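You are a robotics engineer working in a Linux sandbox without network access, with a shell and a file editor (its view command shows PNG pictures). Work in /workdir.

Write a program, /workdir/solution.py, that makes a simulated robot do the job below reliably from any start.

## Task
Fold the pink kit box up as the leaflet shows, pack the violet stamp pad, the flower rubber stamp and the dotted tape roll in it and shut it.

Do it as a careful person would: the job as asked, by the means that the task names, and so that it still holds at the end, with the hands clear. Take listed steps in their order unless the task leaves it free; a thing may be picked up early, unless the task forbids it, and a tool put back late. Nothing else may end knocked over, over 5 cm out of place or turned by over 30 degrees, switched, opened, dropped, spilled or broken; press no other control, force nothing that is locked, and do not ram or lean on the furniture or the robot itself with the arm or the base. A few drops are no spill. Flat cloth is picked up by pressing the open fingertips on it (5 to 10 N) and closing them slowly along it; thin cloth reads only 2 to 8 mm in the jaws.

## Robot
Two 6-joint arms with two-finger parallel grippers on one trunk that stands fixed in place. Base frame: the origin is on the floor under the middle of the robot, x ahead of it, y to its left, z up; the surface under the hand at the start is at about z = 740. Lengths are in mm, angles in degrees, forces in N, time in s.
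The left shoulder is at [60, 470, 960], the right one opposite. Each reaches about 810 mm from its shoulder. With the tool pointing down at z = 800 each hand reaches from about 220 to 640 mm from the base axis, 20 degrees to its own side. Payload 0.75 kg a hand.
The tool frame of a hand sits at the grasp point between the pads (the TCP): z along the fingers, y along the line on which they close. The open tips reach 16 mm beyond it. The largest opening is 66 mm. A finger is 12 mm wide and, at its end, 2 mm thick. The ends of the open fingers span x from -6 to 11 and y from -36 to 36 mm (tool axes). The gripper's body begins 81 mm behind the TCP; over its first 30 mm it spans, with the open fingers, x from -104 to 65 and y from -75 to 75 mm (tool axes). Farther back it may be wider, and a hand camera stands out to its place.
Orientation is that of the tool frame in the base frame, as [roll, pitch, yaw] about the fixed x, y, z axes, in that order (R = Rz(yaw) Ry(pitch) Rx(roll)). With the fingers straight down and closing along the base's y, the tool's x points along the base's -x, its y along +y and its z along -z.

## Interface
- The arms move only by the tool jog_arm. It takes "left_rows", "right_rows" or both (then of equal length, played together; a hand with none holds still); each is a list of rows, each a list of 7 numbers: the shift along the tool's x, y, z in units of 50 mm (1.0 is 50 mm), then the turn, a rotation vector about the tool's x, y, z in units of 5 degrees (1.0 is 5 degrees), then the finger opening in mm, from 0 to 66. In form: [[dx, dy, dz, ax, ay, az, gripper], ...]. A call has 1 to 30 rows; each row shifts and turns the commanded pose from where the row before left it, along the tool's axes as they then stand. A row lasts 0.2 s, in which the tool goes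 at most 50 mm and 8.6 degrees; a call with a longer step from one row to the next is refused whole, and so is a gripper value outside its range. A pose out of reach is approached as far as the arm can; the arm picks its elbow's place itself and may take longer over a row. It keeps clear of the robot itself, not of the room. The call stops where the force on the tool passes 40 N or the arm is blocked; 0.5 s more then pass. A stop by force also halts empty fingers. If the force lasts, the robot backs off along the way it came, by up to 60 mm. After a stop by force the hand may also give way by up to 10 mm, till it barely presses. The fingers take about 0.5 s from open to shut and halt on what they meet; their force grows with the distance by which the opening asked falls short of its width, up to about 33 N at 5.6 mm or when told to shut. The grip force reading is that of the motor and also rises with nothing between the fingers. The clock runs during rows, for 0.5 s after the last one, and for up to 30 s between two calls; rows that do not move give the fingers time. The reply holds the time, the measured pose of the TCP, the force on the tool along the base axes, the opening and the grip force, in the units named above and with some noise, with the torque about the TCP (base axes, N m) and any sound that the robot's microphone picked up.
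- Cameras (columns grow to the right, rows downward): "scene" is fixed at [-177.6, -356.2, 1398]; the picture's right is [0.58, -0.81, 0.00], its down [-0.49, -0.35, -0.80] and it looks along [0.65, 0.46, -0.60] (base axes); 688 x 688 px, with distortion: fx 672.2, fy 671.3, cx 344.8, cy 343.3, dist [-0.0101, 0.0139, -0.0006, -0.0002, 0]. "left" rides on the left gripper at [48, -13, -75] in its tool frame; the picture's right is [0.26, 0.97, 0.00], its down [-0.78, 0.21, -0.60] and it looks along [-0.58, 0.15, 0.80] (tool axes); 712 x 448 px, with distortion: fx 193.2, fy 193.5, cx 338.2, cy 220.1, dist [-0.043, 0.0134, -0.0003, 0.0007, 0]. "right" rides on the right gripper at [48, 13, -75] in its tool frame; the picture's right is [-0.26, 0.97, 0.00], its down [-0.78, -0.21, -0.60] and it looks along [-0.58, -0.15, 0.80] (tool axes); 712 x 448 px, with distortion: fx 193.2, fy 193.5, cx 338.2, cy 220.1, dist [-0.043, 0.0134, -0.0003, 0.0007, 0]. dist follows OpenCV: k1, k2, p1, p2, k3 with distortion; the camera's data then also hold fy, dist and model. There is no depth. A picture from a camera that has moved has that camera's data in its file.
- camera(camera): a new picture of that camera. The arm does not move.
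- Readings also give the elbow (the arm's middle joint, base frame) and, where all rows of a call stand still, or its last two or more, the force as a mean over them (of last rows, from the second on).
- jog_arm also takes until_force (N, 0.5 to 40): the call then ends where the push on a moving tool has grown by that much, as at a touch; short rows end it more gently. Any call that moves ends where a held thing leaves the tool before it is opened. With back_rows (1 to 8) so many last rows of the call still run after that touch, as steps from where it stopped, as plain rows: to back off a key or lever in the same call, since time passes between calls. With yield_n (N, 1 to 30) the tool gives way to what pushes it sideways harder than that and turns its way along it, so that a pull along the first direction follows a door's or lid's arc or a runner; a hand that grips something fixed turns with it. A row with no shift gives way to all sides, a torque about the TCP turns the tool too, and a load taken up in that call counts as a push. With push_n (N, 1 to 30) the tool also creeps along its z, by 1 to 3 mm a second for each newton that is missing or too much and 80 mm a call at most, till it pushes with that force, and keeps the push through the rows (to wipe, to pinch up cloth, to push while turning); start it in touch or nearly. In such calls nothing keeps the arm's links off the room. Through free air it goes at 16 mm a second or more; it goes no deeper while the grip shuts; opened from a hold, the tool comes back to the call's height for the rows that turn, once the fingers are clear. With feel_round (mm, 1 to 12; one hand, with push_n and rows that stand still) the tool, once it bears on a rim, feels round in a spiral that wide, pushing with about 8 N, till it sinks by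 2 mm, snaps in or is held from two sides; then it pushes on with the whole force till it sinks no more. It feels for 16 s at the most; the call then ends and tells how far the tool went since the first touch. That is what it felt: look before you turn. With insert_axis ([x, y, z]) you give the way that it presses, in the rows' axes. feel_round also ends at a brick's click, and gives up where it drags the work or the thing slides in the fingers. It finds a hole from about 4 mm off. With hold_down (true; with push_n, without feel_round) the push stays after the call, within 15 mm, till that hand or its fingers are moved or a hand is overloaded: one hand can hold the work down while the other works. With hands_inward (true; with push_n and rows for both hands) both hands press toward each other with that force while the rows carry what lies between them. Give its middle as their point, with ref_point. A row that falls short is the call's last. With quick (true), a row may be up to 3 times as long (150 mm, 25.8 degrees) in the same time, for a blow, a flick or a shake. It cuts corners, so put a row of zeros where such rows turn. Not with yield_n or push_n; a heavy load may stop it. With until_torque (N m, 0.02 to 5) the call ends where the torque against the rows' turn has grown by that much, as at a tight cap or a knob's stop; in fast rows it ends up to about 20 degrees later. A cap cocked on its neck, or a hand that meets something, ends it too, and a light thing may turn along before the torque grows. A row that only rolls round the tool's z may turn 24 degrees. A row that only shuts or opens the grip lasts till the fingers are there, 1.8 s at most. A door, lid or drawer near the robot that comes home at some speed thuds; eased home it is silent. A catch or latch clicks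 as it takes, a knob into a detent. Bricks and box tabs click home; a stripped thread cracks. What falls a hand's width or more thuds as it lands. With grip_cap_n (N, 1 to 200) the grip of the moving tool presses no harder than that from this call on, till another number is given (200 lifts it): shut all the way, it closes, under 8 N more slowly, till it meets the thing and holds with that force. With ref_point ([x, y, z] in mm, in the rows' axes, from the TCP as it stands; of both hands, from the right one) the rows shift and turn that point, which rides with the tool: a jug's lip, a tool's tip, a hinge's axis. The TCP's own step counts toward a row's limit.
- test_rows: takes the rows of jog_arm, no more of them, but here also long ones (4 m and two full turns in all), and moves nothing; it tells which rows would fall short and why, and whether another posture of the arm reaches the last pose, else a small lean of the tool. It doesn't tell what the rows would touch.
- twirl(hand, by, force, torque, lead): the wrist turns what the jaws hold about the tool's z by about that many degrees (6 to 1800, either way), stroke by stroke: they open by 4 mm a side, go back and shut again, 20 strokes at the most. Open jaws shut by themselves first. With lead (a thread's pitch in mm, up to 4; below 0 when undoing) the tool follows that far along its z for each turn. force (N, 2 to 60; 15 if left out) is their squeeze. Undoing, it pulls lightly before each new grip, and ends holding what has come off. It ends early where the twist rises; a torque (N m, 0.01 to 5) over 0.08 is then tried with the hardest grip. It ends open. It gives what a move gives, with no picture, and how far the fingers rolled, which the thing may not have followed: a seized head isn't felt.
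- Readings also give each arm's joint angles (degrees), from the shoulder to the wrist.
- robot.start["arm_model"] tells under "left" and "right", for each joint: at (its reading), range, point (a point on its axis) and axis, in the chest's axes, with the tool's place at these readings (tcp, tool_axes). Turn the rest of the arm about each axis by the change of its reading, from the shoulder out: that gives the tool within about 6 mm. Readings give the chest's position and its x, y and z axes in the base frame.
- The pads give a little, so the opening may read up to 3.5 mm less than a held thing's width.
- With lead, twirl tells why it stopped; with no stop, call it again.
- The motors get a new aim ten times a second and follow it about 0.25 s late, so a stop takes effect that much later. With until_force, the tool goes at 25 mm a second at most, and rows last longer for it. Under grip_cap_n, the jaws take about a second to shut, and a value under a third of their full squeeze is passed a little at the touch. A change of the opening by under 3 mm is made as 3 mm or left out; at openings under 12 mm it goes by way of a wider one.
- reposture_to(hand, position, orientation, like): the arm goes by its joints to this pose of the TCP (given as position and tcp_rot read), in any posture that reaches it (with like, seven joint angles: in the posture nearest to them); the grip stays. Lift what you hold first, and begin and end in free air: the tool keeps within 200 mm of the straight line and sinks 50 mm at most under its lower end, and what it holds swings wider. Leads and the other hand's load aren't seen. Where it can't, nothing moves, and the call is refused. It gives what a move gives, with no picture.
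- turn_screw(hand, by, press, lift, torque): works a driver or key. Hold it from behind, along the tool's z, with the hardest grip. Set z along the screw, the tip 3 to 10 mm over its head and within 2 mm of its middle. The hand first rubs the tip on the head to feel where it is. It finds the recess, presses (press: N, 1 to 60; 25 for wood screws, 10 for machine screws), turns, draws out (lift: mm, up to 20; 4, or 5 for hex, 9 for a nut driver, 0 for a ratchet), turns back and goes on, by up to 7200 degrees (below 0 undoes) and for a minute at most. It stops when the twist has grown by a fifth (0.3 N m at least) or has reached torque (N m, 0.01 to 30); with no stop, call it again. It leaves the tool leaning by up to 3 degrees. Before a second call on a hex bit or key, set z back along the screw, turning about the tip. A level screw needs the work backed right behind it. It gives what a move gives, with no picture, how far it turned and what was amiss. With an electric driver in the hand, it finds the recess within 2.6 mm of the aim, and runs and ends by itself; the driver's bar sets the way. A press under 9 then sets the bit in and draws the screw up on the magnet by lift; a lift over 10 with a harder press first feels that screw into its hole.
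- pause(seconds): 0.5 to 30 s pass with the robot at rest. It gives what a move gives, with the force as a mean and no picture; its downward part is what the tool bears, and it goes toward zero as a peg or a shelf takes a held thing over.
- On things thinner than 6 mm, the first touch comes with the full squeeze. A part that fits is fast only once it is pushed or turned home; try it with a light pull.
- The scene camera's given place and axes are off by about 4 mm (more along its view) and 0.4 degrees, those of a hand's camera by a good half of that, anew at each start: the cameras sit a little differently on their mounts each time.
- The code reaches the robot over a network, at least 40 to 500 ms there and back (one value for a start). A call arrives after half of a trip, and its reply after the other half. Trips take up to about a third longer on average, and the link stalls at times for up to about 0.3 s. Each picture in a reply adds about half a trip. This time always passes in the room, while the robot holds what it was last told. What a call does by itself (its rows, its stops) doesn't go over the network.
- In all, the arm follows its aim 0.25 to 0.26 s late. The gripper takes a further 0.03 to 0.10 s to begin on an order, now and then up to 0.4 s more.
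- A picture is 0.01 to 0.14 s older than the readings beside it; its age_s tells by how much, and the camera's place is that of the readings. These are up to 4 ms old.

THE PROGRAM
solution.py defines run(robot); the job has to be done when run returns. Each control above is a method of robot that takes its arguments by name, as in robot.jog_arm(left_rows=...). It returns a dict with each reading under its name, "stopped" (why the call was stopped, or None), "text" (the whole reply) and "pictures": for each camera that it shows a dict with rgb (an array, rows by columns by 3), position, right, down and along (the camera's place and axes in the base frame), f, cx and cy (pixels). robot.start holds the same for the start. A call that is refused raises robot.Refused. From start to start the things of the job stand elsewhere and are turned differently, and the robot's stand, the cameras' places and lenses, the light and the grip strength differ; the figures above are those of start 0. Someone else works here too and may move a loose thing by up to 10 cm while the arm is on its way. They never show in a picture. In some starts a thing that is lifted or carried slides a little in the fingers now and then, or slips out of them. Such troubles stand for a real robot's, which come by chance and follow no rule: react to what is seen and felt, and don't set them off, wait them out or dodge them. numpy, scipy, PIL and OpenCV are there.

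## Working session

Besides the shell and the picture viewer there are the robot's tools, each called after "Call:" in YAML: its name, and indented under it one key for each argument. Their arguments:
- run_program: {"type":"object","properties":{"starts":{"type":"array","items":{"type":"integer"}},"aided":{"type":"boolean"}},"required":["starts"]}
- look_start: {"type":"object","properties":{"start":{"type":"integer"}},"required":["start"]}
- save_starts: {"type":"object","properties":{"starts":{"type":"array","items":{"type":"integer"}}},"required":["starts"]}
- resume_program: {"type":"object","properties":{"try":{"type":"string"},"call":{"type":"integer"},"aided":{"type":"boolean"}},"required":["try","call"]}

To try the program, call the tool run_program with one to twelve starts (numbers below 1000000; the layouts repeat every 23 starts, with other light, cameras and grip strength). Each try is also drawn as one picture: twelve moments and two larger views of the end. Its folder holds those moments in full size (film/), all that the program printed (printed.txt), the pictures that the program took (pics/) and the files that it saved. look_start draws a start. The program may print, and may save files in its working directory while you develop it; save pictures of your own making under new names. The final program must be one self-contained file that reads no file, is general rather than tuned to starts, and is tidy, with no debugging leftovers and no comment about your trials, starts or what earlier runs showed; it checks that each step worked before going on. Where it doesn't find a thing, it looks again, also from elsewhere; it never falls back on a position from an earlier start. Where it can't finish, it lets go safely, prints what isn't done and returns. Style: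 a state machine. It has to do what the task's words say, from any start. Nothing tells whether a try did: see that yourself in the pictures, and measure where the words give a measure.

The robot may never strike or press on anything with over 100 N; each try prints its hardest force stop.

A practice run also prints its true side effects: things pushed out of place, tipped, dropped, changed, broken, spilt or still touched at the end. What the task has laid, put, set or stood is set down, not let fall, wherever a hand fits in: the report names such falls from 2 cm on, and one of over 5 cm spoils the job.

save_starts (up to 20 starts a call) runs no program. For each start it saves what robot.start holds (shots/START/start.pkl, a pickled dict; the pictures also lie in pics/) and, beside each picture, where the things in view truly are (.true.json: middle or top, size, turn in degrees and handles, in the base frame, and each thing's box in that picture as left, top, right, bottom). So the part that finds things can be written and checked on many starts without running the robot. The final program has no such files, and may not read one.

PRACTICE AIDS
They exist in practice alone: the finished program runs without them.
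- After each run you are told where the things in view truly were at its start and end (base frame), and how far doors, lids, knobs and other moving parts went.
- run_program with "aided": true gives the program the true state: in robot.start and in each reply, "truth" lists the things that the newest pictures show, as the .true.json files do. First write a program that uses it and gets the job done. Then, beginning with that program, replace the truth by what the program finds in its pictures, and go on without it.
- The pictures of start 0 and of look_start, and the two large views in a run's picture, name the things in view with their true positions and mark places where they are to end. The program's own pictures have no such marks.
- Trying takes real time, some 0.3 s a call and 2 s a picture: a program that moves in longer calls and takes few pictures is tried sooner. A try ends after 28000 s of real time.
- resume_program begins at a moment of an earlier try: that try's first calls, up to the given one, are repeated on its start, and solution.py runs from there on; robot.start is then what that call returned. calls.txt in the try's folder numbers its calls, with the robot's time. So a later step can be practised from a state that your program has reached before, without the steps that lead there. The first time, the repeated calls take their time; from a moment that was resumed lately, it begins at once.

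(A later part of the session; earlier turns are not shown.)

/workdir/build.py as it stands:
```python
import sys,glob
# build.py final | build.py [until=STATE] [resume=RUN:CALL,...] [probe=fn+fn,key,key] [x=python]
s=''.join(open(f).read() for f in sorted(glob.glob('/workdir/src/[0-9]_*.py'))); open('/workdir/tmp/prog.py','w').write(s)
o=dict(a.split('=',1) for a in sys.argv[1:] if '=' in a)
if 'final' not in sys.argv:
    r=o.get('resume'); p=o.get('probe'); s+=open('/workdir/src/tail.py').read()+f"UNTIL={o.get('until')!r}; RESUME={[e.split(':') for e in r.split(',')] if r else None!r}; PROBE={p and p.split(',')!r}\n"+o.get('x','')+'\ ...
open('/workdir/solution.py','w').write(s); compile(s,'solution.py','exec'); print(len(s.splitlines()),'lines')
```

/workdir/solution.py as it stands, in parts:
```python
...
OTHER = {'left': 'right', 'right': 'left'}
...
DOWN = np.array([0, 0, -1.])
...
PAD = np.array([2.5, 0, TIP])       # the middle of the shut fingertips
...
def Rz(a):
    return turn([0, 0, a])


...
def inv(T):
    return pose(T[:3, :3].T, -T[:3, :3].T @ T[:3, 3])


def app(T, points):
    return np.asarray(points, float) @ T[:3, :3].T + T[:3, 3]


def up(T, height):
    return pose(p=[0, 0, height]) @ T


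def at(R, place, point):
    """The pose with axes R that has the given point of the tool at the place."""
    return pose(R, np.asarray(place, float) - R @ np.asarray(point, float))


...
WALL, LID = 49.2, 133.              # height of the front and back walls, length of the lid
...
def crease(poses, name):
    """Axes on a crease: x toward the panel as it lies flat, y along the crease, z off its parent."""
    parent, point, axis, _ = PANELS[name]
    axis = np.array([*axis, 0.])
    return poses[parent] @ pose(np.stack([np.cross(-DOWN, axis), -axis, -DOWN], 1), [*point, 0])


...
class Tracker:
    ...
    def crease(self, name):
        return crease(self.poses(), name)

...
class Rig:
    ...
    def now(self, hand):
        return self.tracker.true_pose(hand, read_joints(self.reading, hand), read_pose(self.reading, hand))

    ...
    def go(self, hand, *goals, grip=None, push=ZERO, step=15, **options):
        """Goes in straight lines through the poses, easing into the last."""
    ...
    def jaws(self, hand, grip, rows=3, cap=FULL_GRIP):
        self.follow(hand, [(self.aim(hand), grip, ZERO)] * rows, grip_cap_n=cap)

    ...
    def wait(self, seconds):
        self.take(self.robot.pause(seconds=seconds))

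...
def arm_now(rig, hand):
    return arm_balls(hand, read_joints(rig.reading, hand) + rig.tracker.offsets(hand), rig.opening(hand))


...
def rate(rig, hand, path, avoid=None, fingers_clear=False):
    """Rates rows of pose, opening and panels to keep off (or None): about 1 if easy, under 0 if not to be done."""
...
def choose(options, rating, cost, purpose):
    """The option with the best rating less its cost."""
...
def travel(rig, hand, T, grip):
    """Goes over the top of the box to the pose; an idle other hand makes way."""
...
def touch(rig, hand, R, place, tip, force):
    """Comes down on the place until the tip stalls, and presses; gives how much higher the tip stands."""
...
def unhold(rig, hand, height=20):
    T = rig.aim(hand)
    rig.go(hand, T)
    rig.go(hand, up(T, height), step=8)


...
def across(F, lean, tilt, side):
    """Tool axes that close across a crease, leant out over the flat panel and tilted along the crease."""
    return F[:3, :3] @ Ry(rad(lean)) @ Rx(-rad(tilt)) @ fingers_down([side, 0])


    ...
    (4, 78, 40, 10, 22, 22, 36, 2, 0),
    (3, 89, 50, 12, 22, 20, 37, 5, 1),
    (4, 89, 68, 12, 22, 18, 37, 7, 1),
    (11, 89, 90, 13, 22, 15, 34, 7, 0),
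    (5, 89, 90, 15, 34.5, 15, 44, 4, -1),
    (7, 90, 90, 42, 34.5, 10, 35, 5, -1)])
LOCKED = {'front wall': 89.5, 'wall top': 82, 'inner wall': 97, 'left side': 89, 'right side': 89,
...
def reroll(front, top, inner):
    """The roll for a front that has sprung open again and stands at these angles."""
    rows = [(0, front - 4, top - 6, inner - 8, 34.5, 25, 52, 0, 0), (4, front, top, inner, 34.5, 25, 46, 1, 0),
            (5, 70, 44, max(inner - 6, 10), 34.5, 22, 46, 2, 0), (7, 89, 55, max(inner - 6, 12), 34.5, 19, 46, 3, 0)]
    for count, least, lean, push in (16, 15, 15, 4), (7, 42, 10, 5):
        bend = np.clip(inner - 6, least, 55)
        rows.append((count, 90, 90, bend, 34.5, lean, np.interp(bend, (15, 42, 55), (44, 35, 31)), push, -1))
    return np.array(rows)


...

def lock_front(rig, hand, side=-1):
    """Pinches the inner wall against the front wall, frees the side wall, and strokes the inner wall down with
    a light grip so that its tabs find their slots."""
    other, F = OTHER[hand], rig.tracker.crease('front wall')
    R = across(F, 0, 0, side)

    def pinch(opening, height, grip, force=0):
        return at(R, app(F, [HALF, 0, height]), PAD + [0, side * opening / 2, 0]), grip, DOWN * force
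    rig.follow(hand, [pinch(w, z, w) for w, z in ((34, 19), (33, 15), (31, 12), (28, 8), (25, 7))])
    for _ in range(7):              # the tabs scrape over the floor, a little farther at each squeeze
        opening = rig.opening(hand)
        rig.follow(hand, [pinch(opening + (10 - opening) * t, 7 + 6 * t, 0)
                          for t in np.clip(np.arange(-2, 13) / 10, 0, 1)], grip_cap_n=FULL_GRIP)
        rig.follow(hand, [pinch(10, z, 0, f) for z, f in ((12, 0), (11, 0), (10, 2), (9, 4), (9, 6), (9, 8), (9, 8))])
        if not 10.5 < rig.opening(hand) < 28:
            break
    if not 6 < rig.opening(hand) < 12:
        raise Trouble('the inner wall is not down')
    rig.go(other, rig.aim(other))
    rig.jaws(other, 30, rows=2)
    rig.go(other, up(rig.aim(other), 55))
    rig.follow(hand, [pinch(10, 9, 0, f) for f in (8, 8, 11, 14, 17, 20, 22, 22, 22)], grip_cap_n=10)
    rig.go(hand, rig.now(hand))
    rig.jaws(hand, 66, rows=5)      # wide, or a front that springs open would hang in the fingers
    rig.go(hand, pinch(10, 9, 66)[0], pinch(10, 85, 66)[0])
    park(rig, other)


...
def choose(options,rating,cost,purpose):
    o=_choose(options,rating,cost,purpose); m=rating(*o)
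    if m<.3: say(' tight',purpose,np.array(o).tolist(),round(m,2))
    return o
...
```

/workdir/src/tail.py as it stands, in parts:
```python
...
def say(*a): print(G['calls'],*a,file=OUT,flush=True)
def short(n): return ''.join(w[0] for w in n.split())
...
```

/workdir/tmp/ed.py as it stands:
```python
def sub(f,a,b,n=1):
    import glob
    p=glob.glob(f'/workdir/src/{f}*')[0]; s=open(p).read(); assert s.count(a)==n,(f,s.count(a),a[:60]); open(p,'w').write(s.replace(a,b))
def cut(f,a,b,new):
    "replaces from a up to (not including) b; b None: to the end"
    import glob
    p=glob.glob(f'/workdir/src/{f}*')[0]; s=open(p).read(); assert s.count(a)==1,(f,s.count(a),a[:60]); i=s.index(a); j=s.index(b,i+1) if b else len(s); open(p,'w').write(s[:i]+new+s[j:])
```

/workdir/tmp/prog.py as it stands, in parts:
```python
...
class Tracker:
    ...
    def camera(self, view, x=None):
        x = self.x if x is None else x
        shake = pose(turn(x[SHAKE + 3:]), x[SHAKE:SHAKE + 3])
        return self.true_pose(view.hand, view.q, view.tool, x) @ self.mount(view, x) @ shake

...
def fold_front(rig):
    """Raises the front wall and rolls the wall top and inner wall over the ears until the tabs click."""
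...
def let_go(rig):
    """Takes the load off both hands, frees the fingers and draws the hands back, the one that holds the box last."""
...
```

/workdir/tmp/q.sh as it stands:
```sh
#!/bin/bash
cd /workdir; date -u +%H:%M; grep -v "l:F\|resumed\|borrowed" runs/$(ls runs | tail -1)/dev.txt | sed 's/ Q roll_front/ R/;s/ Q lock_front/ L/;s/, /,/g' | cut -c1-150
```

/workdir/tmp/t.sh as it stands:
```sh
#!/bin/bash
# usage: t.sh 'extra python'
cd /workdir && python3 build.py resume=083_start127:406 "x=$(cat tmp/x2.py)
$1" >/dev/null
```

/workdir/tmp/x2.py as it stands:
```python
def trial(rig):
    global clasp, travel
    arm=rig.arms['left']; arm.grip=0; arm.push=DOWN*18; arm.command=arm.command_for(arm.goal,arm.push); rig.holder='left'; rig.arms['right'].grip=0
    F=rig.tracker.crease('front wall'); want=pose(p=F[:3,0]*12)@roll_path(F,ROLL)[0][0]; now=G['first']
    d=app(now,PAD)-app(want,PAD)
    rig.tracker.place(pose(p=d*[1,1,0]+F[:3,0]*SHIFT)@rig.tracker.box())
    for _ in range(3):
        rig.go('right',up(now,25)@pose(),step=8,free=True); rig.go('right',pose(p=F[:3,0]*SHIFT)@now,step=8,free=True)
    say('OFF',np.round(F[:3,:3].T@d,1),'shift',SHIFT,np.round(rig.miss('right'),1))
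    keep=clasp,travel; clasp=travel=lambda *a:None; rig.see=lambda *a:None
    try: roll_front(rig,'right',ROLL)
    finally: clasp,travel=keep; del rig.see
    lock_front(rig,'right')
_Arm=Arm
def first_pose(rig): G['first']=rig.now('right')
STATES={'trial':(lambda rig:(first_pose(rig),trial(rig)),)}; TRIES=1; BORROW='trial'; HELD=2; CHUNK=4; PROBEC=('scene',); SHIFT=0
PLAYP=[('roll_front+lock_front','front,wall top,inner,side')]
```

Call:
resume_program:
  try: "082_start127"
  call: 423
  aided: true

```text
start 127: the program ran to its end; ended at 1170 s after 43 calls; force stops 0; side effects: none; picture: runs/088_start127/film.png
truly, at the start (base frame, mm): pink kit box middle [485.0, 144.0, 741.0], turned 18.0 degrees; violet stamp pad middle [501.0, -151.0, 748.0], turned 145.0 degrees; pink kit box inside top [484.0, 146.0, 743.0], turned 18.0 degrees; flower rubber stamp middle [326.0, -60.0, 749.0], turned -150.0 degrees; dotted tape roll middle [603.0, -151.0, 749.0], turned 173.0 degrees; pink kit box left side middle [374.0, 108.0, 741.0], turned to 0.0 degrees (shut 90.0, open 0.0); pink kit box left back ear middle [345.0, 199.0, 741.0], turned to 0.0 degrees (shut 90.0, open 0.0); pink kit box left front ear middle [404.0, 16.0, 741.0], turned to -0.0 degrees (shut 90.0, open 0.0); pink kit box left lid wing middle [326.0, 293.0, 741.0], turned to 0.0 degrees (shut 90.0, open 0.0); pink kit box back wall middle [455.0, 236.0, 741.0], turned to -0.0 degrees (shut 90.0, open 0.0); pink kit box inner wall middle [531.0, 0.0, 741.0], turned to -0.0 degrees (shut 90.0, open 0.0); pink kit box wall top middle [523.0, 26.0, 741.0], turned to -0.0 degrees (shut 90.0, open 0.0); pink kit box front wall middle [514.0, 52.0, 741.0], turned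 to -0.0 degrees (shut 90.0, open 0.0); pink kit box lid middle [427.0, 322.0, 741.0], turned to -0.0 degrees (shut 90.0, open 0.0); pink kit box right side middle [595.0, 180.0, 741.0], turned to 0.0 degrees (shut 90.0, open 0.0); pink kit box right back ear middle [565.0, 271.0, 741.0], turned to 0.0 degrees (shut 90.0, open 0.0)
truly, at the end (base frame, mm): pink kit box middle [406.0, -46.0, 741.0], turned -2.0 degrees; violet stamp pad middle [552.0, -281.0, 748.0], turned 45.0 degrees; pink kit box inside top [406.0, -44.0, 743.0], turned -2.0 degrees; flower rubber stamp middle [536.0, -189.0, 749.0], turned 90.0 degrees; dotted tape roll middle [603.0, -151.0, 749.0], turned 173.0 degrees; spacing quad middle [293.0, -579.0, 749.0], turned -90.0 degrees; poster letter h middle [215.0, -579.0, 752.0], turned -90.0 degrees; pink kit box lid flap middle [418.0, 227.0, 742.0], turned to 0.0 degrees (shut 90.0, open 0.0); poster letter n middle [371.0, -645.0, 752.0], turned -90.0 degrees; pink kit box left lid wing middle [309.0, 148.0, 742.0], turned to 0.1 degrees (shut 90.0, open 0.0); pink kit box wall top middle [403.0, -115.0, 791.0], turned to 80.2 degrees (shut 90.0, open 0.0); pink kit box left front ear middle [341.0, -112.0, 766.0], turned to 89.6 degrees (shut 90.0, open 0.0); red swatch pad middle [345.0, 680.0, 752.0], turned -90.0 degrees; pink kit box front wall middle [403.0, -118.0, 766.0], turned to 89.5 degrees (shut 90.0, open 0.0); pink kit box lid middle [414.0, 141.0, 742.0], turned to -0.0 degrees (shut 90.0, open 0.0); pink kit box inner wall middle [403.0, -111.0, 768.0], turned to 98.9 degrees (shut 90.0, open 0.0)
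truly, parts that move: pink kit box left side turns from 90 (shut) to 0 (open) degrees: 0 at the start, 0 to 90 on the way, 89.3 at the end; pink kit box left back ear turns from 90 (shut) to 0 (open) degrees: 0 at the start, 0 to 87.7 on the way, 87.6 at the end; pink kit box left front ear turns from 90 (shut) to 0 (open) degrees: -0 at the start, -0 to 97.7 on the way, 89.6 at the end; pink kit box left lid wing turns from 90 (shut) to 0 (open) degrees: 0 at the start, 0 to 0.1 on the way, 0.1 at the end; pink kit box back wall turns from 90 (shut) to 0 (open) degrees: -0 at the start, -0.7 to 0.1 on the way, 0 at the end; pink kit box inner wall turns from 90 (shut) to 0 (open) degrees: -0 at the start, -0 to 108.4 on the way, 98.9 at the end; pink kit box wall top turns from 90 (shut) to 0 (open) degrees: -0 at the start, -0 to 97.3 on the way, 80.2 at the end; pink kit box front wall turns from 90 (shut) to 0 (open) degrees: -0 at the start, -0 to 90.8 on the way, 89.5 at the end
The box is folded, packed and shut.
```

```bash
cd /workdir && tmp/q.sh; tmp/t.sh 'SHIFT=15; ROLL[9:,1]=82'
```

```text
18:56
415 OFF [-5.7 -6.  -1.3] shift -4 [ 1.9 -0.5 -0.7]
417  R fw=0 iw=13 lfe=88 ls=89 rfe=76 wt=6 [398,-67] r:F[5,2,-6]m[0,0,0] g0.0
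420  R fw=90 iw=27 lfe=90 ls=90 rfe=94 rs=89 wt=84 [403,-57] r:F[-5,-7,6]m[-2,-6,-4] g43.8
422  R fw=90 iw=30 lfe=90 ls=90 rfe=91 rs=90 wt=97 [403,-57] r:F[-3,-4,6]m[-1,1,0] g35.2
423 STOP stopped in row 6 (right hand): the held thing left the tool; the comma
426  L fw=89 iw=69 lfe=90 ls=90 rfe=90 rs=89 wt=92 [404,-57] r:F[-11,-12,9]m[1,-2,3] g22.4
428  L fw=90 iw=108 lfe=90 ls=90 rfe=90 rs=88 wt=72 [403,-58] r:F[8,6,-7]m[0,-1,-2] g8.4
430  L fw=90 iw=108 lfe=90 ls=89 rfe=90 rs=88 wt=72 [403,-58] r:F[2,3,15]m[0,-1,1] g8.4
437 heard: click,click
438  L fw=90 iw=100 lfe=90 ls=89 rfe=90 rs=89 wt=80 [404,-58] r:F[4,5,14]m[-2,-2,-8] g9.0
440  L fw=90 iw=100 lfe=90 ls=89 rfe=90 rs=89 wt=80 [404,-58] r:F[4,5,5]m[0,1,0] g8.8
442  L fw=90 iw=99 lfe=90 ls=89 rfe=90 rs=89 wt=80 [406,-46] r:F[0,-1,5]m[1,-2,0] g66.0
444  L fw=90 iw=99 lfe=90 ls=89 rfe=90 rs=89 wt=80 [406,-46] r:F[0,-1,-4]m[1,0,2] g66.0
```

Call:
resume_program:
  try: "082_start127"
  call: 423
  aided: true

```text
start 127: the program ran to its end; ended at 1160 s after 31 calls; force stops 0; side effects: none; picture: runs/089_start127/film.png
truly, at the start (base frame, mm): pink kit box middle [485.0, 144.0, 741.0], turned 18.0 degrees; violet stamp pad middle [501.0, -151.0, 748.0], turned 145.0 degrees; pink kit box inside top [484.0, 146.0, 743.0], turned 18.0 degrees; flower rubber stamp middle [326.0, -60.0, 749.0], turned -150.0 degrees; dotted tape roll middle [603.0, -151.0, 749.0], turned 173.0 degrees; pink kit box left side middle [374.0, 108.0, 741.0], turned to 0.0 degrees (shut 90.0, open 0.0); pink kit box left back ear middle [345.0, 199.0, 741.0], turned to 0.0 degrees (shut 90.0, open 0.0); pink kit box left front ear middle [404.0, 16.0, 741.0], turned to -0.0 degrees (shut 90.0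, open 0.0); pink kit box left lid wing middle [326.0, 293.0, 741.0], turned to 0.0 degrees (shut 90.0, open 0.0); pink kit box back wall middle [455.0, 236.0, 741.0], turned to -0.0 degrees (shut 90.0, open 0.0); pink kit box inner wall middle [531.0, 0.0, 741.0], turned to -0.0 degrees (shut 90.0, open 0.0); pink kit box wall top middle [523.0, 26.0, 741.0], turned to -0.0 degrees (shut 90.0, open 0.0); pink kit box front wall middle [514.0, 52.0, 741.0], turned to -0.0 degrees (shut 90.0, open 0.0); pink kit box lid middle [427.0, 322.0, 741.0], turned to -0.0 degrees (shut 90.0, open 0.0); pink kit box right side middle [595.0, 180.0, 741.0], turned to 0.0 degrees (shut 90.0, open 0.0); pink kit box right back ear middle [565.0, 271.0, 741.0], turned to 0.0 degrees (shut 90.0, open 0.0)
truly, at the end (base frame, mm): pink kit box middle [399.0, -68.0, 742.0], turned -4.0 degrees; violet stamp pad middle [552.0, -281.0, 748.0], turned 45.0 degrees; pink kit box inside top [399.0, -66.0, 743.0], turned -4.0 degrees; flower rubber stamp middle [536.0, -189.0, 749.0], turned 90.0 degrees; dotted tape roll middle [603.0, -151.0, 749.0], turned 173.0 degrees; spacing quad middle [293.0, -579.0, 749.0], turned -90.0 degrees; poster letter h middle [215.0, -579.0, 752.0], turned -90.0 degrees; pink kit box inner wall middle [389.0, -218.0, 750.0], turned to 12.5 degrees (shut 90.0, open 0.0); pink kit box wall top middle [390.0, -192.0, 742.0], turned to 5.6 degrees (shut 90.0, open 0.0); pink kit box lid flap middle [418.0, 205.0, 742.0], turned to 0.0 degrees (shut 90.0, open 0.0); pink kit box left front ear middle [328.0, -133.0, 770.0], turned to 87.5 degrees (shut 90.0, open 0.0); poster letter n middle [371.0, -645.0, 752.0], turned -90.0 degrees; pink kit box front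 wall middle [392.0, -164.0, 742.0], turned to 0.0 degrees (shut 90.0, open 0.0); pink kit box left lid wing middle [307.0, 129.0, 742.0], turned to 0.1 degrees (shut 90.0, open 0.0); red swatch pad middle [345.0, 680.0, 752.0], turned -90.0 degrees; pink kit box right front ear middle [459.0, -148.0, 769.0], turned to 76.0 degrees (shut 90.0, open 0.0)
truly, parts that move: pink kit box left side turns from 90 (shut) to 0 (open) degrees: 0 at the start, 0 to 89.3 on the way, 81.5 at the end; pink kit box left back ear turns from 90 (shut) to 0 (open) degrees: 0 at the start, 0 to 87.7 on the way, 87.6 at the end; pink kit box left front ear turns from 90 (shut) to 0 (open) degrees: -0 at the start, -0 to 87.5 on the way, 87.5 at the end; pink kit box left lid wing turns from 90 (shut) to 0 (open) degrees: 0 at the start, 0 to 0.1 on the way, 0.1 at the end; pink kit box back wall turns from 90 (shut) to 0 (open) degrees: -0 at the start, -0 to 0.3 on the way, -0 at the end; pink kit box inner wall turns from 90 (shut) to 0 (open) degrees: -0 at the start, -0 to 12.6 on the way, 12.5 at the end; pink kit box wall top turns from 90 (shut) to 0 (open) degrees: -0 at the start, -0 to 5.6 on the way, 5.6 at the end; pink kit box front wall turns from 90 (shut) to 0 (open) degrees: -0 at the start, -0 to -0 on the way, 0 at the end
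Not done: trial
```

```bash
cd /workdir && tmp/q.sh
```

```text
18:58
415 OFF [-5.7 -6.  -1.3] shift 15 [-2.4  1.1 -0.8]
417  R fw=0 iw=13 lfe=88 ls=89 rfe=76 wt=6 [398,-67] r:F[-2,1,-5]m[2,0,1] g0.0
420  R fw=0 iw=13 lfe=88 ls=89 rfe=76 rs=84 wt=6 [398,-66] r:F[-5,-6,1]m[-3,-11,-10] g44.0
422  R fw=0 iw=13 lfe=88 ls=89 rfe=76 rs=84 wt=6 [398,-66] r:F[-6,-6,2]m[-5,-6,-8] g34.0
424  L fw=0 iw=13 lfe=88 ls=89 rfe=76 rs=84 wt=6 [398,-66] r:F[6,7,-6]m[-4,-4,-6] g25.0
426  L fw=0 iw=13 lfe=88 ls=89 rfe=76 rs=84 wt=6 [398,-66] r:F[6,8,-5]m[-3,-5,-5] g0.0
428  L fw=-0 iw=13 lfe=88 ls=89 rfe=76 rs=84 wt=6 [398,-66] r:F[4,3,12]m[-4,-8,-8] g0.0
428 TROUBLE trial: the inner wall is not down @ ['trial','lock_front']
```

```bash
cd /workdir && cat > tmp/x3.py <<'EOF'
def again(rig):
    first_pose(rig)
    try: trial(rig)
    except Trouble as t: say('first:',t); let_go(rig)
    say('RECOVER')
    rig.robot.camera(camera='scene')
    global roll_front
    keep=roll_front; n=[0]
    def rf(rig,hand,keys):
        n[0]+=1
        if n[0]>ROUNDS: raise SystemExit
        say('keys',np.round(keys[0,1:4]+[4,6,8]),*[f"{short(k)}={e['now']:.0f}" for k,e in sorted(G['truth'].items()) if 'now' in e and any(w in k for w in ('front','wall top','inner','side'))]); keep(rig,hand,keys)
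    roll_front=rf
    fold_front(rig)
STATES={'trial':(again,)}; ROUNDS=1
EOF
tmp/t.sh "$(cat tmp/x3.py)
SHIFT=-4"
```

```text
(no output)
```

Call:
resume_program:
  try: "082_start127"
  call: 423
  aided: true

```text
start 127: the program ran to its end; ended at 1209 s after 69 calls; force stops 0; side effects: none; picture: runs/090_start127/film.png
truly, at the start (base frame, mm): pink kit box middle [485.0, 144.0, 741.0], turned 18.0 degrees; violet stamp pad middle [501.0, -151.0, 748.0], turned 145.0 degrees; pink kit box inside top [484.0, 146.0, 743.0], turned 18.0 degrees; flower rubber stamp middle [326.0, -60.0, 749.0], turned -150.0 degrees; dotted tape roll middle [603.0, -151.0, 749.0], turned 173.0 degrees; pink kit box left side middle [374.0, 108.0, 741.0], turned to 0.0 degrees (shut 90.0, open 0.0); pink kit box left back ear middle [345.0, 199.0, 741.0], turned to 0.0 degrees (shut 90.0, open 0.0); pink kit box left front ear middle [404.0, 16.0, 741.0], turned to -0.0 degrees (shut 90.0, open 0.0); pink kit box left lid wing middle [326.0, 293.0, 741.0], turned to 0.0 degrees (shut 90.0, open 0.0); pink kit box back wall middle [455.0, 236.0, 741.0], turned to -0.0 degrees (shut 90.0, open 0.0); pink kit box inner wall middle [531.0, 0.0, 741.0], turned to -0.0 degrees (shut 90.0, open 0.0); pink kit box wall top middle [523.0, 26.0, 741.0], turned to -0.0 degrees (shut 90.0, open 0.0); pink kit box front wall middle [514.0, 52.0, 741.0], turned to -0.0 degrees (shut 90.0, open 0.0); pink kit box lid middle [427.0, 322.0, 741.0], turned to -0.0 degrees (shut 90.0, open 0.0); pink kit box right side middle [595.0, 180.0, 741.0], turned to 0.0 degrees (shut 90.0, open 0.0); pink kit box right back ear middle [565.0, 271.0, 741.0], turned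 to 0.0 degrees (shut 90.0, open 0.0)
truly, at the end (base frame, mm): pink kit box middle [408.0, -45.0, 742.0], turned -4.0 degrees; violet stamp pad middle [552.0, -281.0, 748.0], turned 45.0 degrees; pink kit box inside top [408.0, -43.0, 743.0], turned -4.0 degrees; flower rubber stamp middle [536.0, -189.0, 749.0], turned 90.0 degrees; dotted tape roll middle [603.0, -151.0, 749.0], turned 173.0 degrees; spacing quad middle [293.0, -579.0, 749.0], turned -90.0 degrees; poster letter h middle [215.0, -579.0, 752.0], turned -90.0 degrees; pink kit box lid flap middle [425.0, 228.0, 742.0], turned to 0.0 degrees (shut 90.0, open 0.0); poster letter n middle [371.0, -645.0, 752.0], turned -90.0 degrees; pink kit box left lid wing middle [314.0, 151.0, 742.0], turned to 0.1 degrees (shut 90.0, open 0.0); pink kit box wall top middle [404.0, -114.0, 791.0], turned to 80.7 degrees (shut 90.0, open 0.0); red swatch pad middle [345.0, 680.0, 752.0], turned -90.0 degrees; pink kit box left front ear middle [341.0, -110.0, 767.0], turned to 89.6 degrees (shut 90.0, open 0.0); pink kit box front wall middle [403.0, -117.0, 766.0], turned to 89.5 degrees (shut 90.0, open 0.0); spine bar middle [401.0, 680.0, 751.0], turned -90.0 degrees; pink kit box lid middle [419.0, 142.0, 741.0], turned to 0.0 degrees (shut 90.0, open 0.0)
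truly, parts that move: pink kit box left side turns from 90 (shut) to 0 (open) degrees: 0 at the start, 0 to 89.9 on the way, 88.7 at the end; pink kit box left back ear turns from 90 (shut) to 0 (open) degrees: 0 at the start, 0 to 87.7 on the way, 87.6 at the end; pink kit box left front ear turns from 90 (shut) to 0 (open) degrees: -0 at the start, -0 to 95 on the way, 89.6 at the end; pink kit box left lid wing turns from 90 (shut) to 0 (open) degrees: 0 at the start, 0 to 0.1 on the way, 0.1 at the end; pink kit box back wall turns from 90 (shut) to 0 (open) degrees: -0 at the start, -0.1 to -0 on the way, -0.1 at the end; pink kit box inner wall turns from 90 (shut) to 0 (open) degrees: -0 at the start, -0 to 108.8 on the way, 98.4 at the end; pink kit box wall top turns from 90 (shut) to 0 (open) degrees: -0 at the start, -0 to 96 on the way, 80.7 at the end; pink kit box front wall turns from 90 (shut) to 0 (open) degrees: -0 at the start, -0 to 90.7 on the way, 89.5 at the end
The box is folded, packed and shut.
```

```bash
cd /workdir && tmp/q.sh
```

```text
19:02
415 OFF [-5.7 -6.  -1.3] shift -4 [ 2.  -0.2 -0.8]
417  R fw=0 iw=13 lfe=88 ls=89 rfe=76 wt=6 [398,-67] r:F[3,2,-6]m[-2,0,0] g0.0
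420  R fw=91 iw=52 lfe=93 ls=90 rfe=94 rs=86 wt=64 [403,-57] r:F[-3,-4,5]m[2,-6,-4] g45.2
422  R fw=87 iw=54 lfe=89 ls=90 rfe=89 rs=88 wt=82 [403,-58] r:F[-5,-6,5]m[1,-2,-2] g34.8
424  L fw=89 iw=63 lfe=90 ls=90 rfe=90 rs=90 wt=96 [403,-58] r:F[4,7,0]m[0,-1,0] g25.6
426  L fw=90 iw=109 lfe=90 ls=90 rfe=90 rs=88 wt=71 [402,-60] r:F[6,10,-5]m[-2,-3,-6] g8.2
428  L fw=90 iw=109 lfe=90 ls=90 rfe=90 rs=88 wt=71 [402,-60] r:F[0,2,14]m[-2,-3,-2] g8.2
436  L fw=90 iw=102 lfe=90 ls=89 rfe=90 rs=89 wt=78 [403,-61] r:F[1,3,19]m[-3,-4,-8] g9.0
438  L fw=90 iw=102 lfe=90 ls=89 rfe=90 rs=89 wt=78 [403,-61] r:F[5,8,7]m[0,0,0] g8.8
440  L fw=90 iw=101 lfe=90 ls=89 rfe=90 rs=89 wt=78 [408,-46] r:F[-5,-8,12]m[3,-9,1] g65.0
442  L fw=90 iw=101 lfe=90 ls=89 rfe=90 rs=89 wt=78 [408,-45] r:F[1,-1,-5]m[1,-4,-4] g65.6
444 RECOVER
450 fit right 0.66
450  insp [402,-45,-4]  fw 88/89.6 iw 48/101.2
454  insp [402,-45,-4] (408.0,-45.0,-4.0)
471 heard: click,click
```

```bash
cd /workdir && tmp/t.sh "$(cat tmp/x3.py)
SHIFT=-2; ROLL[9:,1]=98; ROLL[9:,2]-=8"
```

```text
(no output)
```

Call:
resume_program:
  try: "082_start127"
  call: 423
  aided: true

```text
start 127: the program ran to its end; ended at 1250 s after 103 calls; force stops 0; side effects: none; picture: runs/091_start127/film.png
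truly, at the start (base frame, mm): pink kit box middle [485.0, 144.0, 741.0], turned 18.0 degrees; violet stamp pad middle [501.0, -151.0, 748.0], turned 145.0 degrees; pink kit box inside top [484.0, 146.0, 743.0], turned 18.0 degrees; flower rubber stamp middle [326.0, -60.0, 749.0], turned -150.0 degrees; dotted tape roll middle [603.0, -151.0, 749.0], turned 173.0 degrees; pink kit box left side middle [374.0, 108.0, 741.0], turned to 0.0 degrees (shut 90.0, open 0.0); pink kit box left back ear middle [345.0, 199.0, 741.0], turned to 0.0 degrees (shut 90.0, open 0.0); pink kit box left front ear middle [404.0, 16.0, 741.0], turned to -0.0 degrees (shut 90.0, open 0.0); pink kit box left lid wing middle [326.0, 293.0, 741.0], turned to 0.0 degrees (shut 90.0, open 0.0); pink kit box back wall middle [455.0, 236.0, 741.0], turned to -0.0 degrees (shut 90.0, open 0.0); pink kit box inner wall middle [531.0, 0.0, 741.0], turned to -0.0 degrees (shut 90.0, open 0.0); pink kit box wall top middle [523.0, 26.0, 741.0], turned to -0.0 degrees (shut 90.0, open 0.0); pink kit box front wall middle [514.0, 52.0, 741.0], turned to -0.0 degrees (shut 90.0, open 0.0); pink kit box lid middle [427.0, 322.0, 741.0], turned to -0.0 degrees (shut 90.0, open 0.0); pink kit box right side middle [595.0, 180.0, 741.0], turned to 0.0 degrees (shut 90.0, open 0.0); pink kit box right back ear middle [565.0, 271.0, 741.0], turned to 0.0 degrees (shut 90.0, open 0.0)
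truly, at the end (base frame, mm): pink kit box middle [402.0, -56.0, 742.0], turned -4.0 degrees; violet stamp pad middle [552.0, -281.0, 748.0], turned 45.0 degrees; pink kit box inside top [402.0, -54.0, 743.0], turned -4.0 degrees; flower rubber stamp middle [536.0, -189.0, 749.0], turned 90.0 degrees; dotted tape roll middle [603.0, -151.0, 749.0], turned 173.0 degrees; pink kit box inner wall middle [396.0, -136.0, 796.0], turned to 70.9 degrees (shut 90.0, open 0.0); pink kit box wall top middle [394.0, -158.0, 783.0], turned to 34.1 degrees (shut 90.0, open 0.0); pink kit box front wall middle [395.0, -143.0, 761.0], turned to 51.6 degrees (shut 90.0, open 0.0); pink kit box right front ear middle [461.0, -133.0, 769.0], turned to 82.9 degrees (shut 90.0, open 0.0); pink kit box left front ear middle [331.0, -120.0, 770.0], turned to 87.6 degrees (shut 90.0, open 0.0); pink kit box right side middle [495.0, -63.0, 766.0], turned to 84.3 degrees (shut 90.0, open 0.0); pink kit box left side middle [307.0, -49.0, 766.0], turned to 81.5 degrees (shut 90.0, open 0.0); pink kit box right back ear middle [473.0, 8.0, 769.0], turned to 87.4 degrees (shut 90.0, open 0.0); pink kit box left back ear middle [339.0, 18.0, 770.0], turned to 87.3 degrees (shut 90.0, open 0.0); pink kit box back wall middle [409.0, 40.0, 742.0], turned to -0.0 degrees (shut 90.0, open 0.0); pink kit box lid flap middle [422.0, 217.0, 742.0], turned to 0.0 degrees (shut 90.0, open 0.0)
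truly, parts that move: pink kit box left side turns from 90 (shut) to 0 (open) degrees: 0 at the start, 0 to 90.3 on the way, 81.5 at the end; pink kit box left back ear turns from 90 (shut) to 0 (open) degrees: 0 at the start, 0 to 87.7 on the way, 87.3 at the end; pink kit box left front ear turns from 90 (shut) to 0 (open) degrees: -0 at the start, -0 to 94.7 on the way, 87.6 at the end; pink kit box left lid wing turns from 90 (shut) to 0 (open) degrees: 0 at the start, 0 to 0.2 on the way, 0.2 at the end; pink kit box back wall turns from 90 (shut) to 0 (open) degrees: -0 at the start, -0.2 to 0.4 on the way, -0 at the end; pink kit box inner wall turns from 90 (shut) to 0 (open) degrees: -0 at the start, -0 to 120.4 on the way, 70.9 at the end; pink kit box wall top turns from 90 (shut) to 0 (open) degrees: -0 at the start, -0 to 60.6 on the way, 34.1 at the end; pink kit box front wall turns from 90 (shut) to 0 (open) degrees: -0 at the start, -0 to 90.7 on the way, 51.6 at the end
```

```bash
cd /workdir && tmp/q.sh
```

```text
19:07
415 OFF [-5.7 -6.  -1.3] shift -2 [ 1.7 -0.2 -0.7]
417  R fw=0 iw=13 lfe=88 ls=89 rfe=76 wt=6 [398,-67] r:F[5,3,-6]m[0,1,0] g0.0
420  R fw=90 iw=65 lfe=91 ls=90 rfe=94 rs=85 wt=50 [403,-58] r:F[-3,-6,5]m[0,-5,-4] g45.2
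421 STOP stopped in row 7 (right hand): the held thing left the tool; the comma
424  R fw=90 iw=85 lfe=90 ls=90 rfe=93 rs=86 wt=51 [403,-58] r:F[-6,-11,6]m[2,-6,-1] g35.0
425 STOP stopped in row 6 (right hand): the held thing left the tool; the comma
428  L fw=90 iw=109 lfe=90 ls=89 rfe=90 rs=87 wt=51 [404,-58] r:F[-7,-10,6]m[4,0,4] g24.0
430  L fw=90 iw=120 lfe=90 ls=89 rfe=90 rs=88 wt=59 [402,-60] r:F[8,10,-8]m[1,-1,-2] g8.2
432  L fw=90 iw=120 lfe=90 ls=89 rfe=90 rs=88 wt=59 [402,-60] r:F[-3,-5,12]m[1,-1,1] g8.2
440  L fw=90 iw=119 lfe=90 ls=89 rfe=90 rs=88 wt=61 [402,-61] r:F[5,6,13]m[-1,-2,-8] g8.8
442  L fw=90 iw=119 lfe=90 ls=89 rfe=90 rs=88 wt=61 [402,-60] r:F[0,1,4]m[0,0,0] g8.8
444  L fw=85 iw=94 lfe=89 ls=88 rfe=89 rs=88 wt=42 [403,-60] r:F[-4,-4,6]m[0,-1,0] g65.4
446  L fw=52 iw=70 lfe=88 ls=82 rfe=83 rs=84 wt=34 [403,-56] r:F[0,0,-4]m[0,1,1] g65.6
448 RECOVER
454 fit right 0.69
454  insp [399,-56,-3]  fw 51/51.6 iw 67/69.8
454 keys [51. 39. 67.] fw=52 iw=70 lfe=88 ls=82 rfe=83 rs=84 wt=34
457 fit left 0.65
466 fit right 0.65
468  R fw=51 iw=70 lfe=88 ls=90 rfe=83 rs=84 wt=34 [401,-56] r:F[1,1,4]m[1,0,0] g51.6
470  R fw=66 iw=74 lfe=88 ls=90 rfe=91 rs=83 wt=36 [401,-56] r:F[-5,-7,3]m[1,-1,0] g47.4
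472  R fw=78 iw=86 lfe=89 ls=90 rfe=89 rs=89 wt=40 [401,-56] r:F[-6,-6,4]m[1,-1,-2] g47.6
474  R fw=81 iw=98 lfe=89 ls=90 rfe=89 rs=90 wt=31 [401,-56] r:F[-7,-8,10]m[1,1,3] g40.2
476  R fw=86 iw=102 lfe=89 ls=90 rfe=89 rs=89 wt=41 [401,-56] r:F[-4,-5,4]m[1,2,1] g33.8
477 STOP stopped in row 5 (right hand): the held thing left the tool; the comma
480  R fw=86 iw=104 lfe=89 ls=90 rfe=89 rs=89 wt=43 [401,-56] r:F[-4,-4,2]m[0,2,1] g31.2
482  R fw=86 iw=104 lfe=89 ls=90 rfe=89 rs=89 wt=43 [401,-56] r:F[-4,-5,2]m[0,2,1] g31.2
484  L fw=89 iw=113 lfe=90 ls=90 rfe=90 rs=89 wt=47 [401,-56] r:F[5,8,-3]m[0,0,2] g23.6
486  L fw=90 iw=120 lfe=90 ls=90 rfe=90 rs=89 wt=59 [401,-56] r:F[9,10,-7]m[0,1,-3] g8.0
488  L fw=90 iw=120 lfe=90 ls=90 rfe=90 rs=89 wt=59 [401,-57] r:F[0,1,11]m[-1,1,-1] g8.0
496  L fw=90 iw=119 lfe=90 ls=90 rfe=90 rs=89 wt=61 [400,-58] r:F[4,5,17]m[-2,-1,-6] g9.0
498  L fw=90 iw=119 lfe=90 ls=90 rfe=90 rs=89 wt=61 [401,-58] r:F[-2,-3,6]m[0,0,0] g8.8
500  L fw=86 iw=98 lfe=89 ls=89 rfe=89 rs=89 wt=43 [402,-56] r:F[1,1,7]m[2,-2,0] g65.6
502  L fw=52 iw=71 lfe=88 ls=82 rfe=83 rs=84 wt=34 [402,-56] r:F[0,1,-5]m[2,-2,1] g66.0
509 fit right 0.65
509  insp [399,-56,-4]  fw 49/51.6 iw 58/70.9
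509 ABORT
```

```bash
cd /workdir && cat > tmp/e.py <<'EOF'
from ed import *
sub('4_','''    (3, 89, 50, 12, 22, 20, 37, 5, 1),
    (4, 89, 68, 12, 22, 18, 37, 7, 1),
    (11, 89, 90, 13, 22, 15, 34, 7, 0),
    (5, 89, 90, 15, 34.5, 15, 44, 4, -1),
    (7, 90, 90, 42, 34.5, 10, 35, 5, -1)])''','''    (3, 83, 50, 12, 22, 20, 37, 5, 1),      # short of upright, or the front wall levers the ears under the inner wall
    (4, 83, 68, 12, 22, 18, 37, 7, 1),
    (11, 83, 90, 13, 22, 15, 34, 7, 0),
    (5, 83, 90, 15, 34.5, 15, 44, 4, -1),
    (7, 84, 90, 42, 34.5, 10, 35, 5, -1)])''',1)
sub('4_','''(7, 89, 55, max(inner - 6, 12), 34.5, 19, 46, 3, 0)]''','''(7, 86, 55, max(inner - 6, 12), 34.5, 19, 46, 3, 0)]''',1)
sub('4_','''rows.append((count, 90, 90, bend,''','''rows.append((count, 87, 90, bend,''',1)
sub('4_','''def lock_front(rig, hand, side=-1):''','''def press_beside_pinch(rig, hand):
    """Presses on the end of the wall top while the other hand pinches the two walls together below it."""
    def contact(along, lean, tilt, roll):
        return across(F, lean, tilt, 1) @ Rz(rad(roll)), app(F, [middle, along, WALL + 3]), PAD
    F, avoid = rig.tracker.crease('front wall'), arm_now(rig, OTHER[hand])
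    middle = app(inv(F) @ rig.now(OTHER[hand]), PAD)[0]
    option = choose(product((-75, -60), (0, -15), (-20, -30, -40), (90, 270, 0, 180)),
                    lambda *o: rate(rig, hand, [(up(at(*contact(*o)), z), 0, None) for z in (-3, 30)], avoid),
                    lambda along, lean, tilt, roll: (roll % 180 == 0) * .4 - (lean + tilt) / 300, 'press the wall top')
    travel(rig, hand, up(at(*contact(*option)), 15), 0)
    touch(rig, hand, *contact(*option), 25)
    rig.wait(3)
    unhold(rig, hand)


def lock_front(rig, hand, side=-1):''',1)
sub('4_','''    rig.go(hand, rig.now(hand))
    rig.jaws(hand, 66, rows=5) ''','''    if not rig.clicks:
        rig.go(hand, rig.now(hand), push=DOWN * 8)
        press_beside_pinch(rig, other)
    rig.go(hand, rig.now(hand))
    rig.jaws(hand, 66, rows=5) ''',1)
EOF
cd tmp && python3 e.py && cd .. && sed -i "s/^PLAYP=.*/PLAYP=[('roll_front+lock_front','front,wall top,inner,side')]/" tmp/x2.py && tmp/t.sh "$(cat tmp/x3.py)
SHIFT=-2; ROLL[9:,1]=98; ROLL[9:,2]-=8
_touch=touch
def touch(rig,hand,*a):
    h=_touch(rig,hand,*a); PROBE[:]=['x','front','wall top','inner']; probe(rig,'touch %.1f'%h,('scene',)); PROBE[:]=[]; return h
PROBE=[]; PROBEH=('left','right')"; grep -n "^PROBE\|^UNTIL" solution.py
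```

```text
2241:UNTIL=None; RESUME=[['083_start127', '406']]; PROBE=None
2278:PROBE=[]; PROBEH=('left','right')
```

Call:
resume_program:
  try: "082_start127"
  call: 423
  aided: true

```text
start 127: the program ran to its end; ended at 1184 s after 51 calls; force stops 0; side effects: kit box is still touched; kit box inner is still touched; picture: runs/092_start127/film.png
truly, at the start (base frame, mm): pink kit box middle [485.0, 144.0, 741.0], turned 18.0 degrees; violet stamp pad middle [501.0, -151.0, 748.0], turned 145.0 degrees; pink kit box inside top [484.0, 146.0, 743.0], turned 18.0 degrees; flower rubber stamp middle [326.0, -60.0, 749.0], turned -150.0 degrees; dotted tape roll middle [603.0, -151.0, 749.0], turned 173.0 degrees; pink kit box left side middle [374.0, 108.0, 741.0], turned to 0.0 degrees (shut 90.0, open 0.0); pink kit box left back ear middle [345.0, 199.0, 741.0], turned to 0.0 degrees (shut 90.0, open 0.0); pink kit box left front ear middle [404.0, 16.0, 741.0], turned to -0.0 degrees (shut 90.0, open 0.0); pink kit box left lid wing middle [326.0, 293.0, 741.0], turned to 0.0 degrees (shut 90.0, open 0.0); pink kit box back wall middle [455.0, 236.0, 741.0], turned to -0.0 degrees (shut 90.0, open 0.0); pink kit box inner wall middle [531.0, 0.0, 741.0], turned to -0.0 degrees (shut 90.0, open 0.0); pink kit box wall top middle [523.0, 26.0, 741.0], turned to -0.0 degrees (shut 90.0, open 0.0); pink kit box front wall middle [514.0, 52.0, 741.0], turned to -0.0 degrees (shut 90.0, open 0.0); pink kit box lid middle [427.0, 322.0, 741.0], turned to -0.0 degrees (shut 90.0, open 0.0); pink kit box right side middle [595.0, 180.0, 741.0], turned to 0.0 degrees (shut 90.0, open 0.0); pink kit box right back ear middle [565.0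, 271.0, 741.0], turned to 0.0 degrees (shut 90.0, open 0.0)
truly, at the end (base frame, mm): pink kit box middle [406.0, -52.0, 741.0], turned -3.0 degrees; violet stamp pad middle [552.0, -281.0, 748.0], turned 45.0 degrees; pink kit box inside top [406.0, -50.0, 743.0], turned -3.0 degrees; flower rubber stamp middle [536.0, -189.0, 749.0], turned 90.0 degrees; dotted tape roll middle [603.0, -151.0, 749.0], turned 173.0 degrees; pink kit box front wall middle [403.0, -124.0, 766.0], turned to 89.1 degrees (shut 90.0, open 0.0); pink kit box inner wall middle [403.0, -111.0, 772.0], turned to 111.5 degrees (shut 90.0, open 0.0); pink kit box wall top middle [403.0, -121.0, 793.0], turned to 50.8 degrees (shut 90.0, open 0.0); pink kit box left front ear middle [340.0, -117.0, 767.0], turned to 89.5 degrees (shut 90.0, open 0.0); pink kit box left side middle [314.0, -47.0, 766.0], turned to 87.9 degrees (shut 90.0, open 0.0); pink kit box right side middle [499.0, -56.0, 766.0], turned to 87.9 degrees (shut 90.0, open 0.0); pink kit box left back ear middle [345.0, 21.0, 767.0], turned to 87.5 degrees (shut 90.0, open 0.0); pink kit box right back ear middle [475.0, 14.0, 767.0], turned to 87.6 degrees (shut 90.0, open 0.0); pink kit box back wall middle [411.0, 44.0, 741.0], turned to 0.0 degrees (shut 90.0, open 0.0); pink kit box lid middle [415.0, 135.0, 741.0], turned to -0.0 degrees (shut 90.0, open 0.0); pink kit box left lid wing middle [310.0, 143.0, 742.0], turned to 0.1 degrees (shut 90.0, open 0.0)
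truly, parts that move: pink kit box left side turns from 90 (shut) to 0 (open) degrees: 0 at the start, 0 to 89.9 on the way, 87.9 at the end; pink kit box left back ear turns from 90 (shut) to 0 (open) degrees: 0 at the start, 0 to 87.7 on the way, 87.5 at the end; pink kit box left front ear turns from 90 (shut) to 0 (open) degrees: -0 at the start, -0 to 92 on the way, 89.5 at the end; pink kit box left lid wing turns from 90 (shut) to 0 (open) degrees: 0 at the start, 0 to 0.1 on the way, 0.1 at the end; pink kit box back wall turns from 90 (shut) to 0 (open) degrees: -0 at the start, -0.3 to 0.1 on the way, 0 at the end; pink kit box inner wall turns from 90 (shut) to 0 (open) degrees: -0 at the start, -0 to 120.5 on the way, 111.5 at the end; pink kit box wall top turns from 90 (shut) to 0 (open) degrees: -0 at the start, -0 to 60.5 on the way, 50.8 at the end; pink kit box front wall turns from 90 (shut) to 0 (open) degrees: -0 at the start, -0 to 90.6 on the way, 89.1 at the end
Not done: trial
```

```bash
cd /workdir && tmp/q.sh
```

```text
19:19
415 OFF [-5.7 -6.  -1.3] shift -2 [ 2.5  0.6 -0.4]
417  R fw=0 iw=13 lfe=88 ls=89 rfe=76 wt=6 [398,-67] r:F[5,2,-5]m[-1,1,0] g0.0
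420  R fw=91 iw=68 lfe=92 ls=90 rfe=94 rs=85 wt=49 [403,-58] r:F[-5,-7,5]m[1,-6,-4] g42.4
421 STOP stopped in row 7 (right hand): the held thing left the tool; the comma
424  R fw=89 iw=96 lfe=90 ls=90 rfe=90 rs=86 wt=44 [403,-58] r:F[-7,-10,4]m[1,-6,-4] g34.0
426  L fw=90 iw=110 lfe=90 ls=90 rfe=90 rs=87 wt=47 [403,-58] r:F[5,6,1]m[2,1,5] g25.2
428  L fw=90 iw=120 lfe=90 ls=90 rfe=90 rs=88 wt=59 [403,-59] r:F[7,8,-7]m[1,-1,-1] g8.2
430  L fw=90 iw=120 lfe=90 ls=90 rfe=90 rs=88 wt=59 [403,-60] r:F[3,2,13]m[1,-1,2] g8.2
438  L fw=90 iw=119 lfe=90 ls=90 rfe=90 rs=88 wt=60 [403,-61] r:F[0,0,14]m[-1,-2,-8] g9.0
440  L fw=90 iw=119 lfe=90 ls=90 rfe=90 rs=88 wt=60 [403,-61] r:F[-1,-2,9]m[0,0,0] g8.8
442 TROUBLE trial: row 1 steps farther than a row can; nothing moved @ ['trial','lock_front','press_beside_pinch','travel','play','play','call','call'
```

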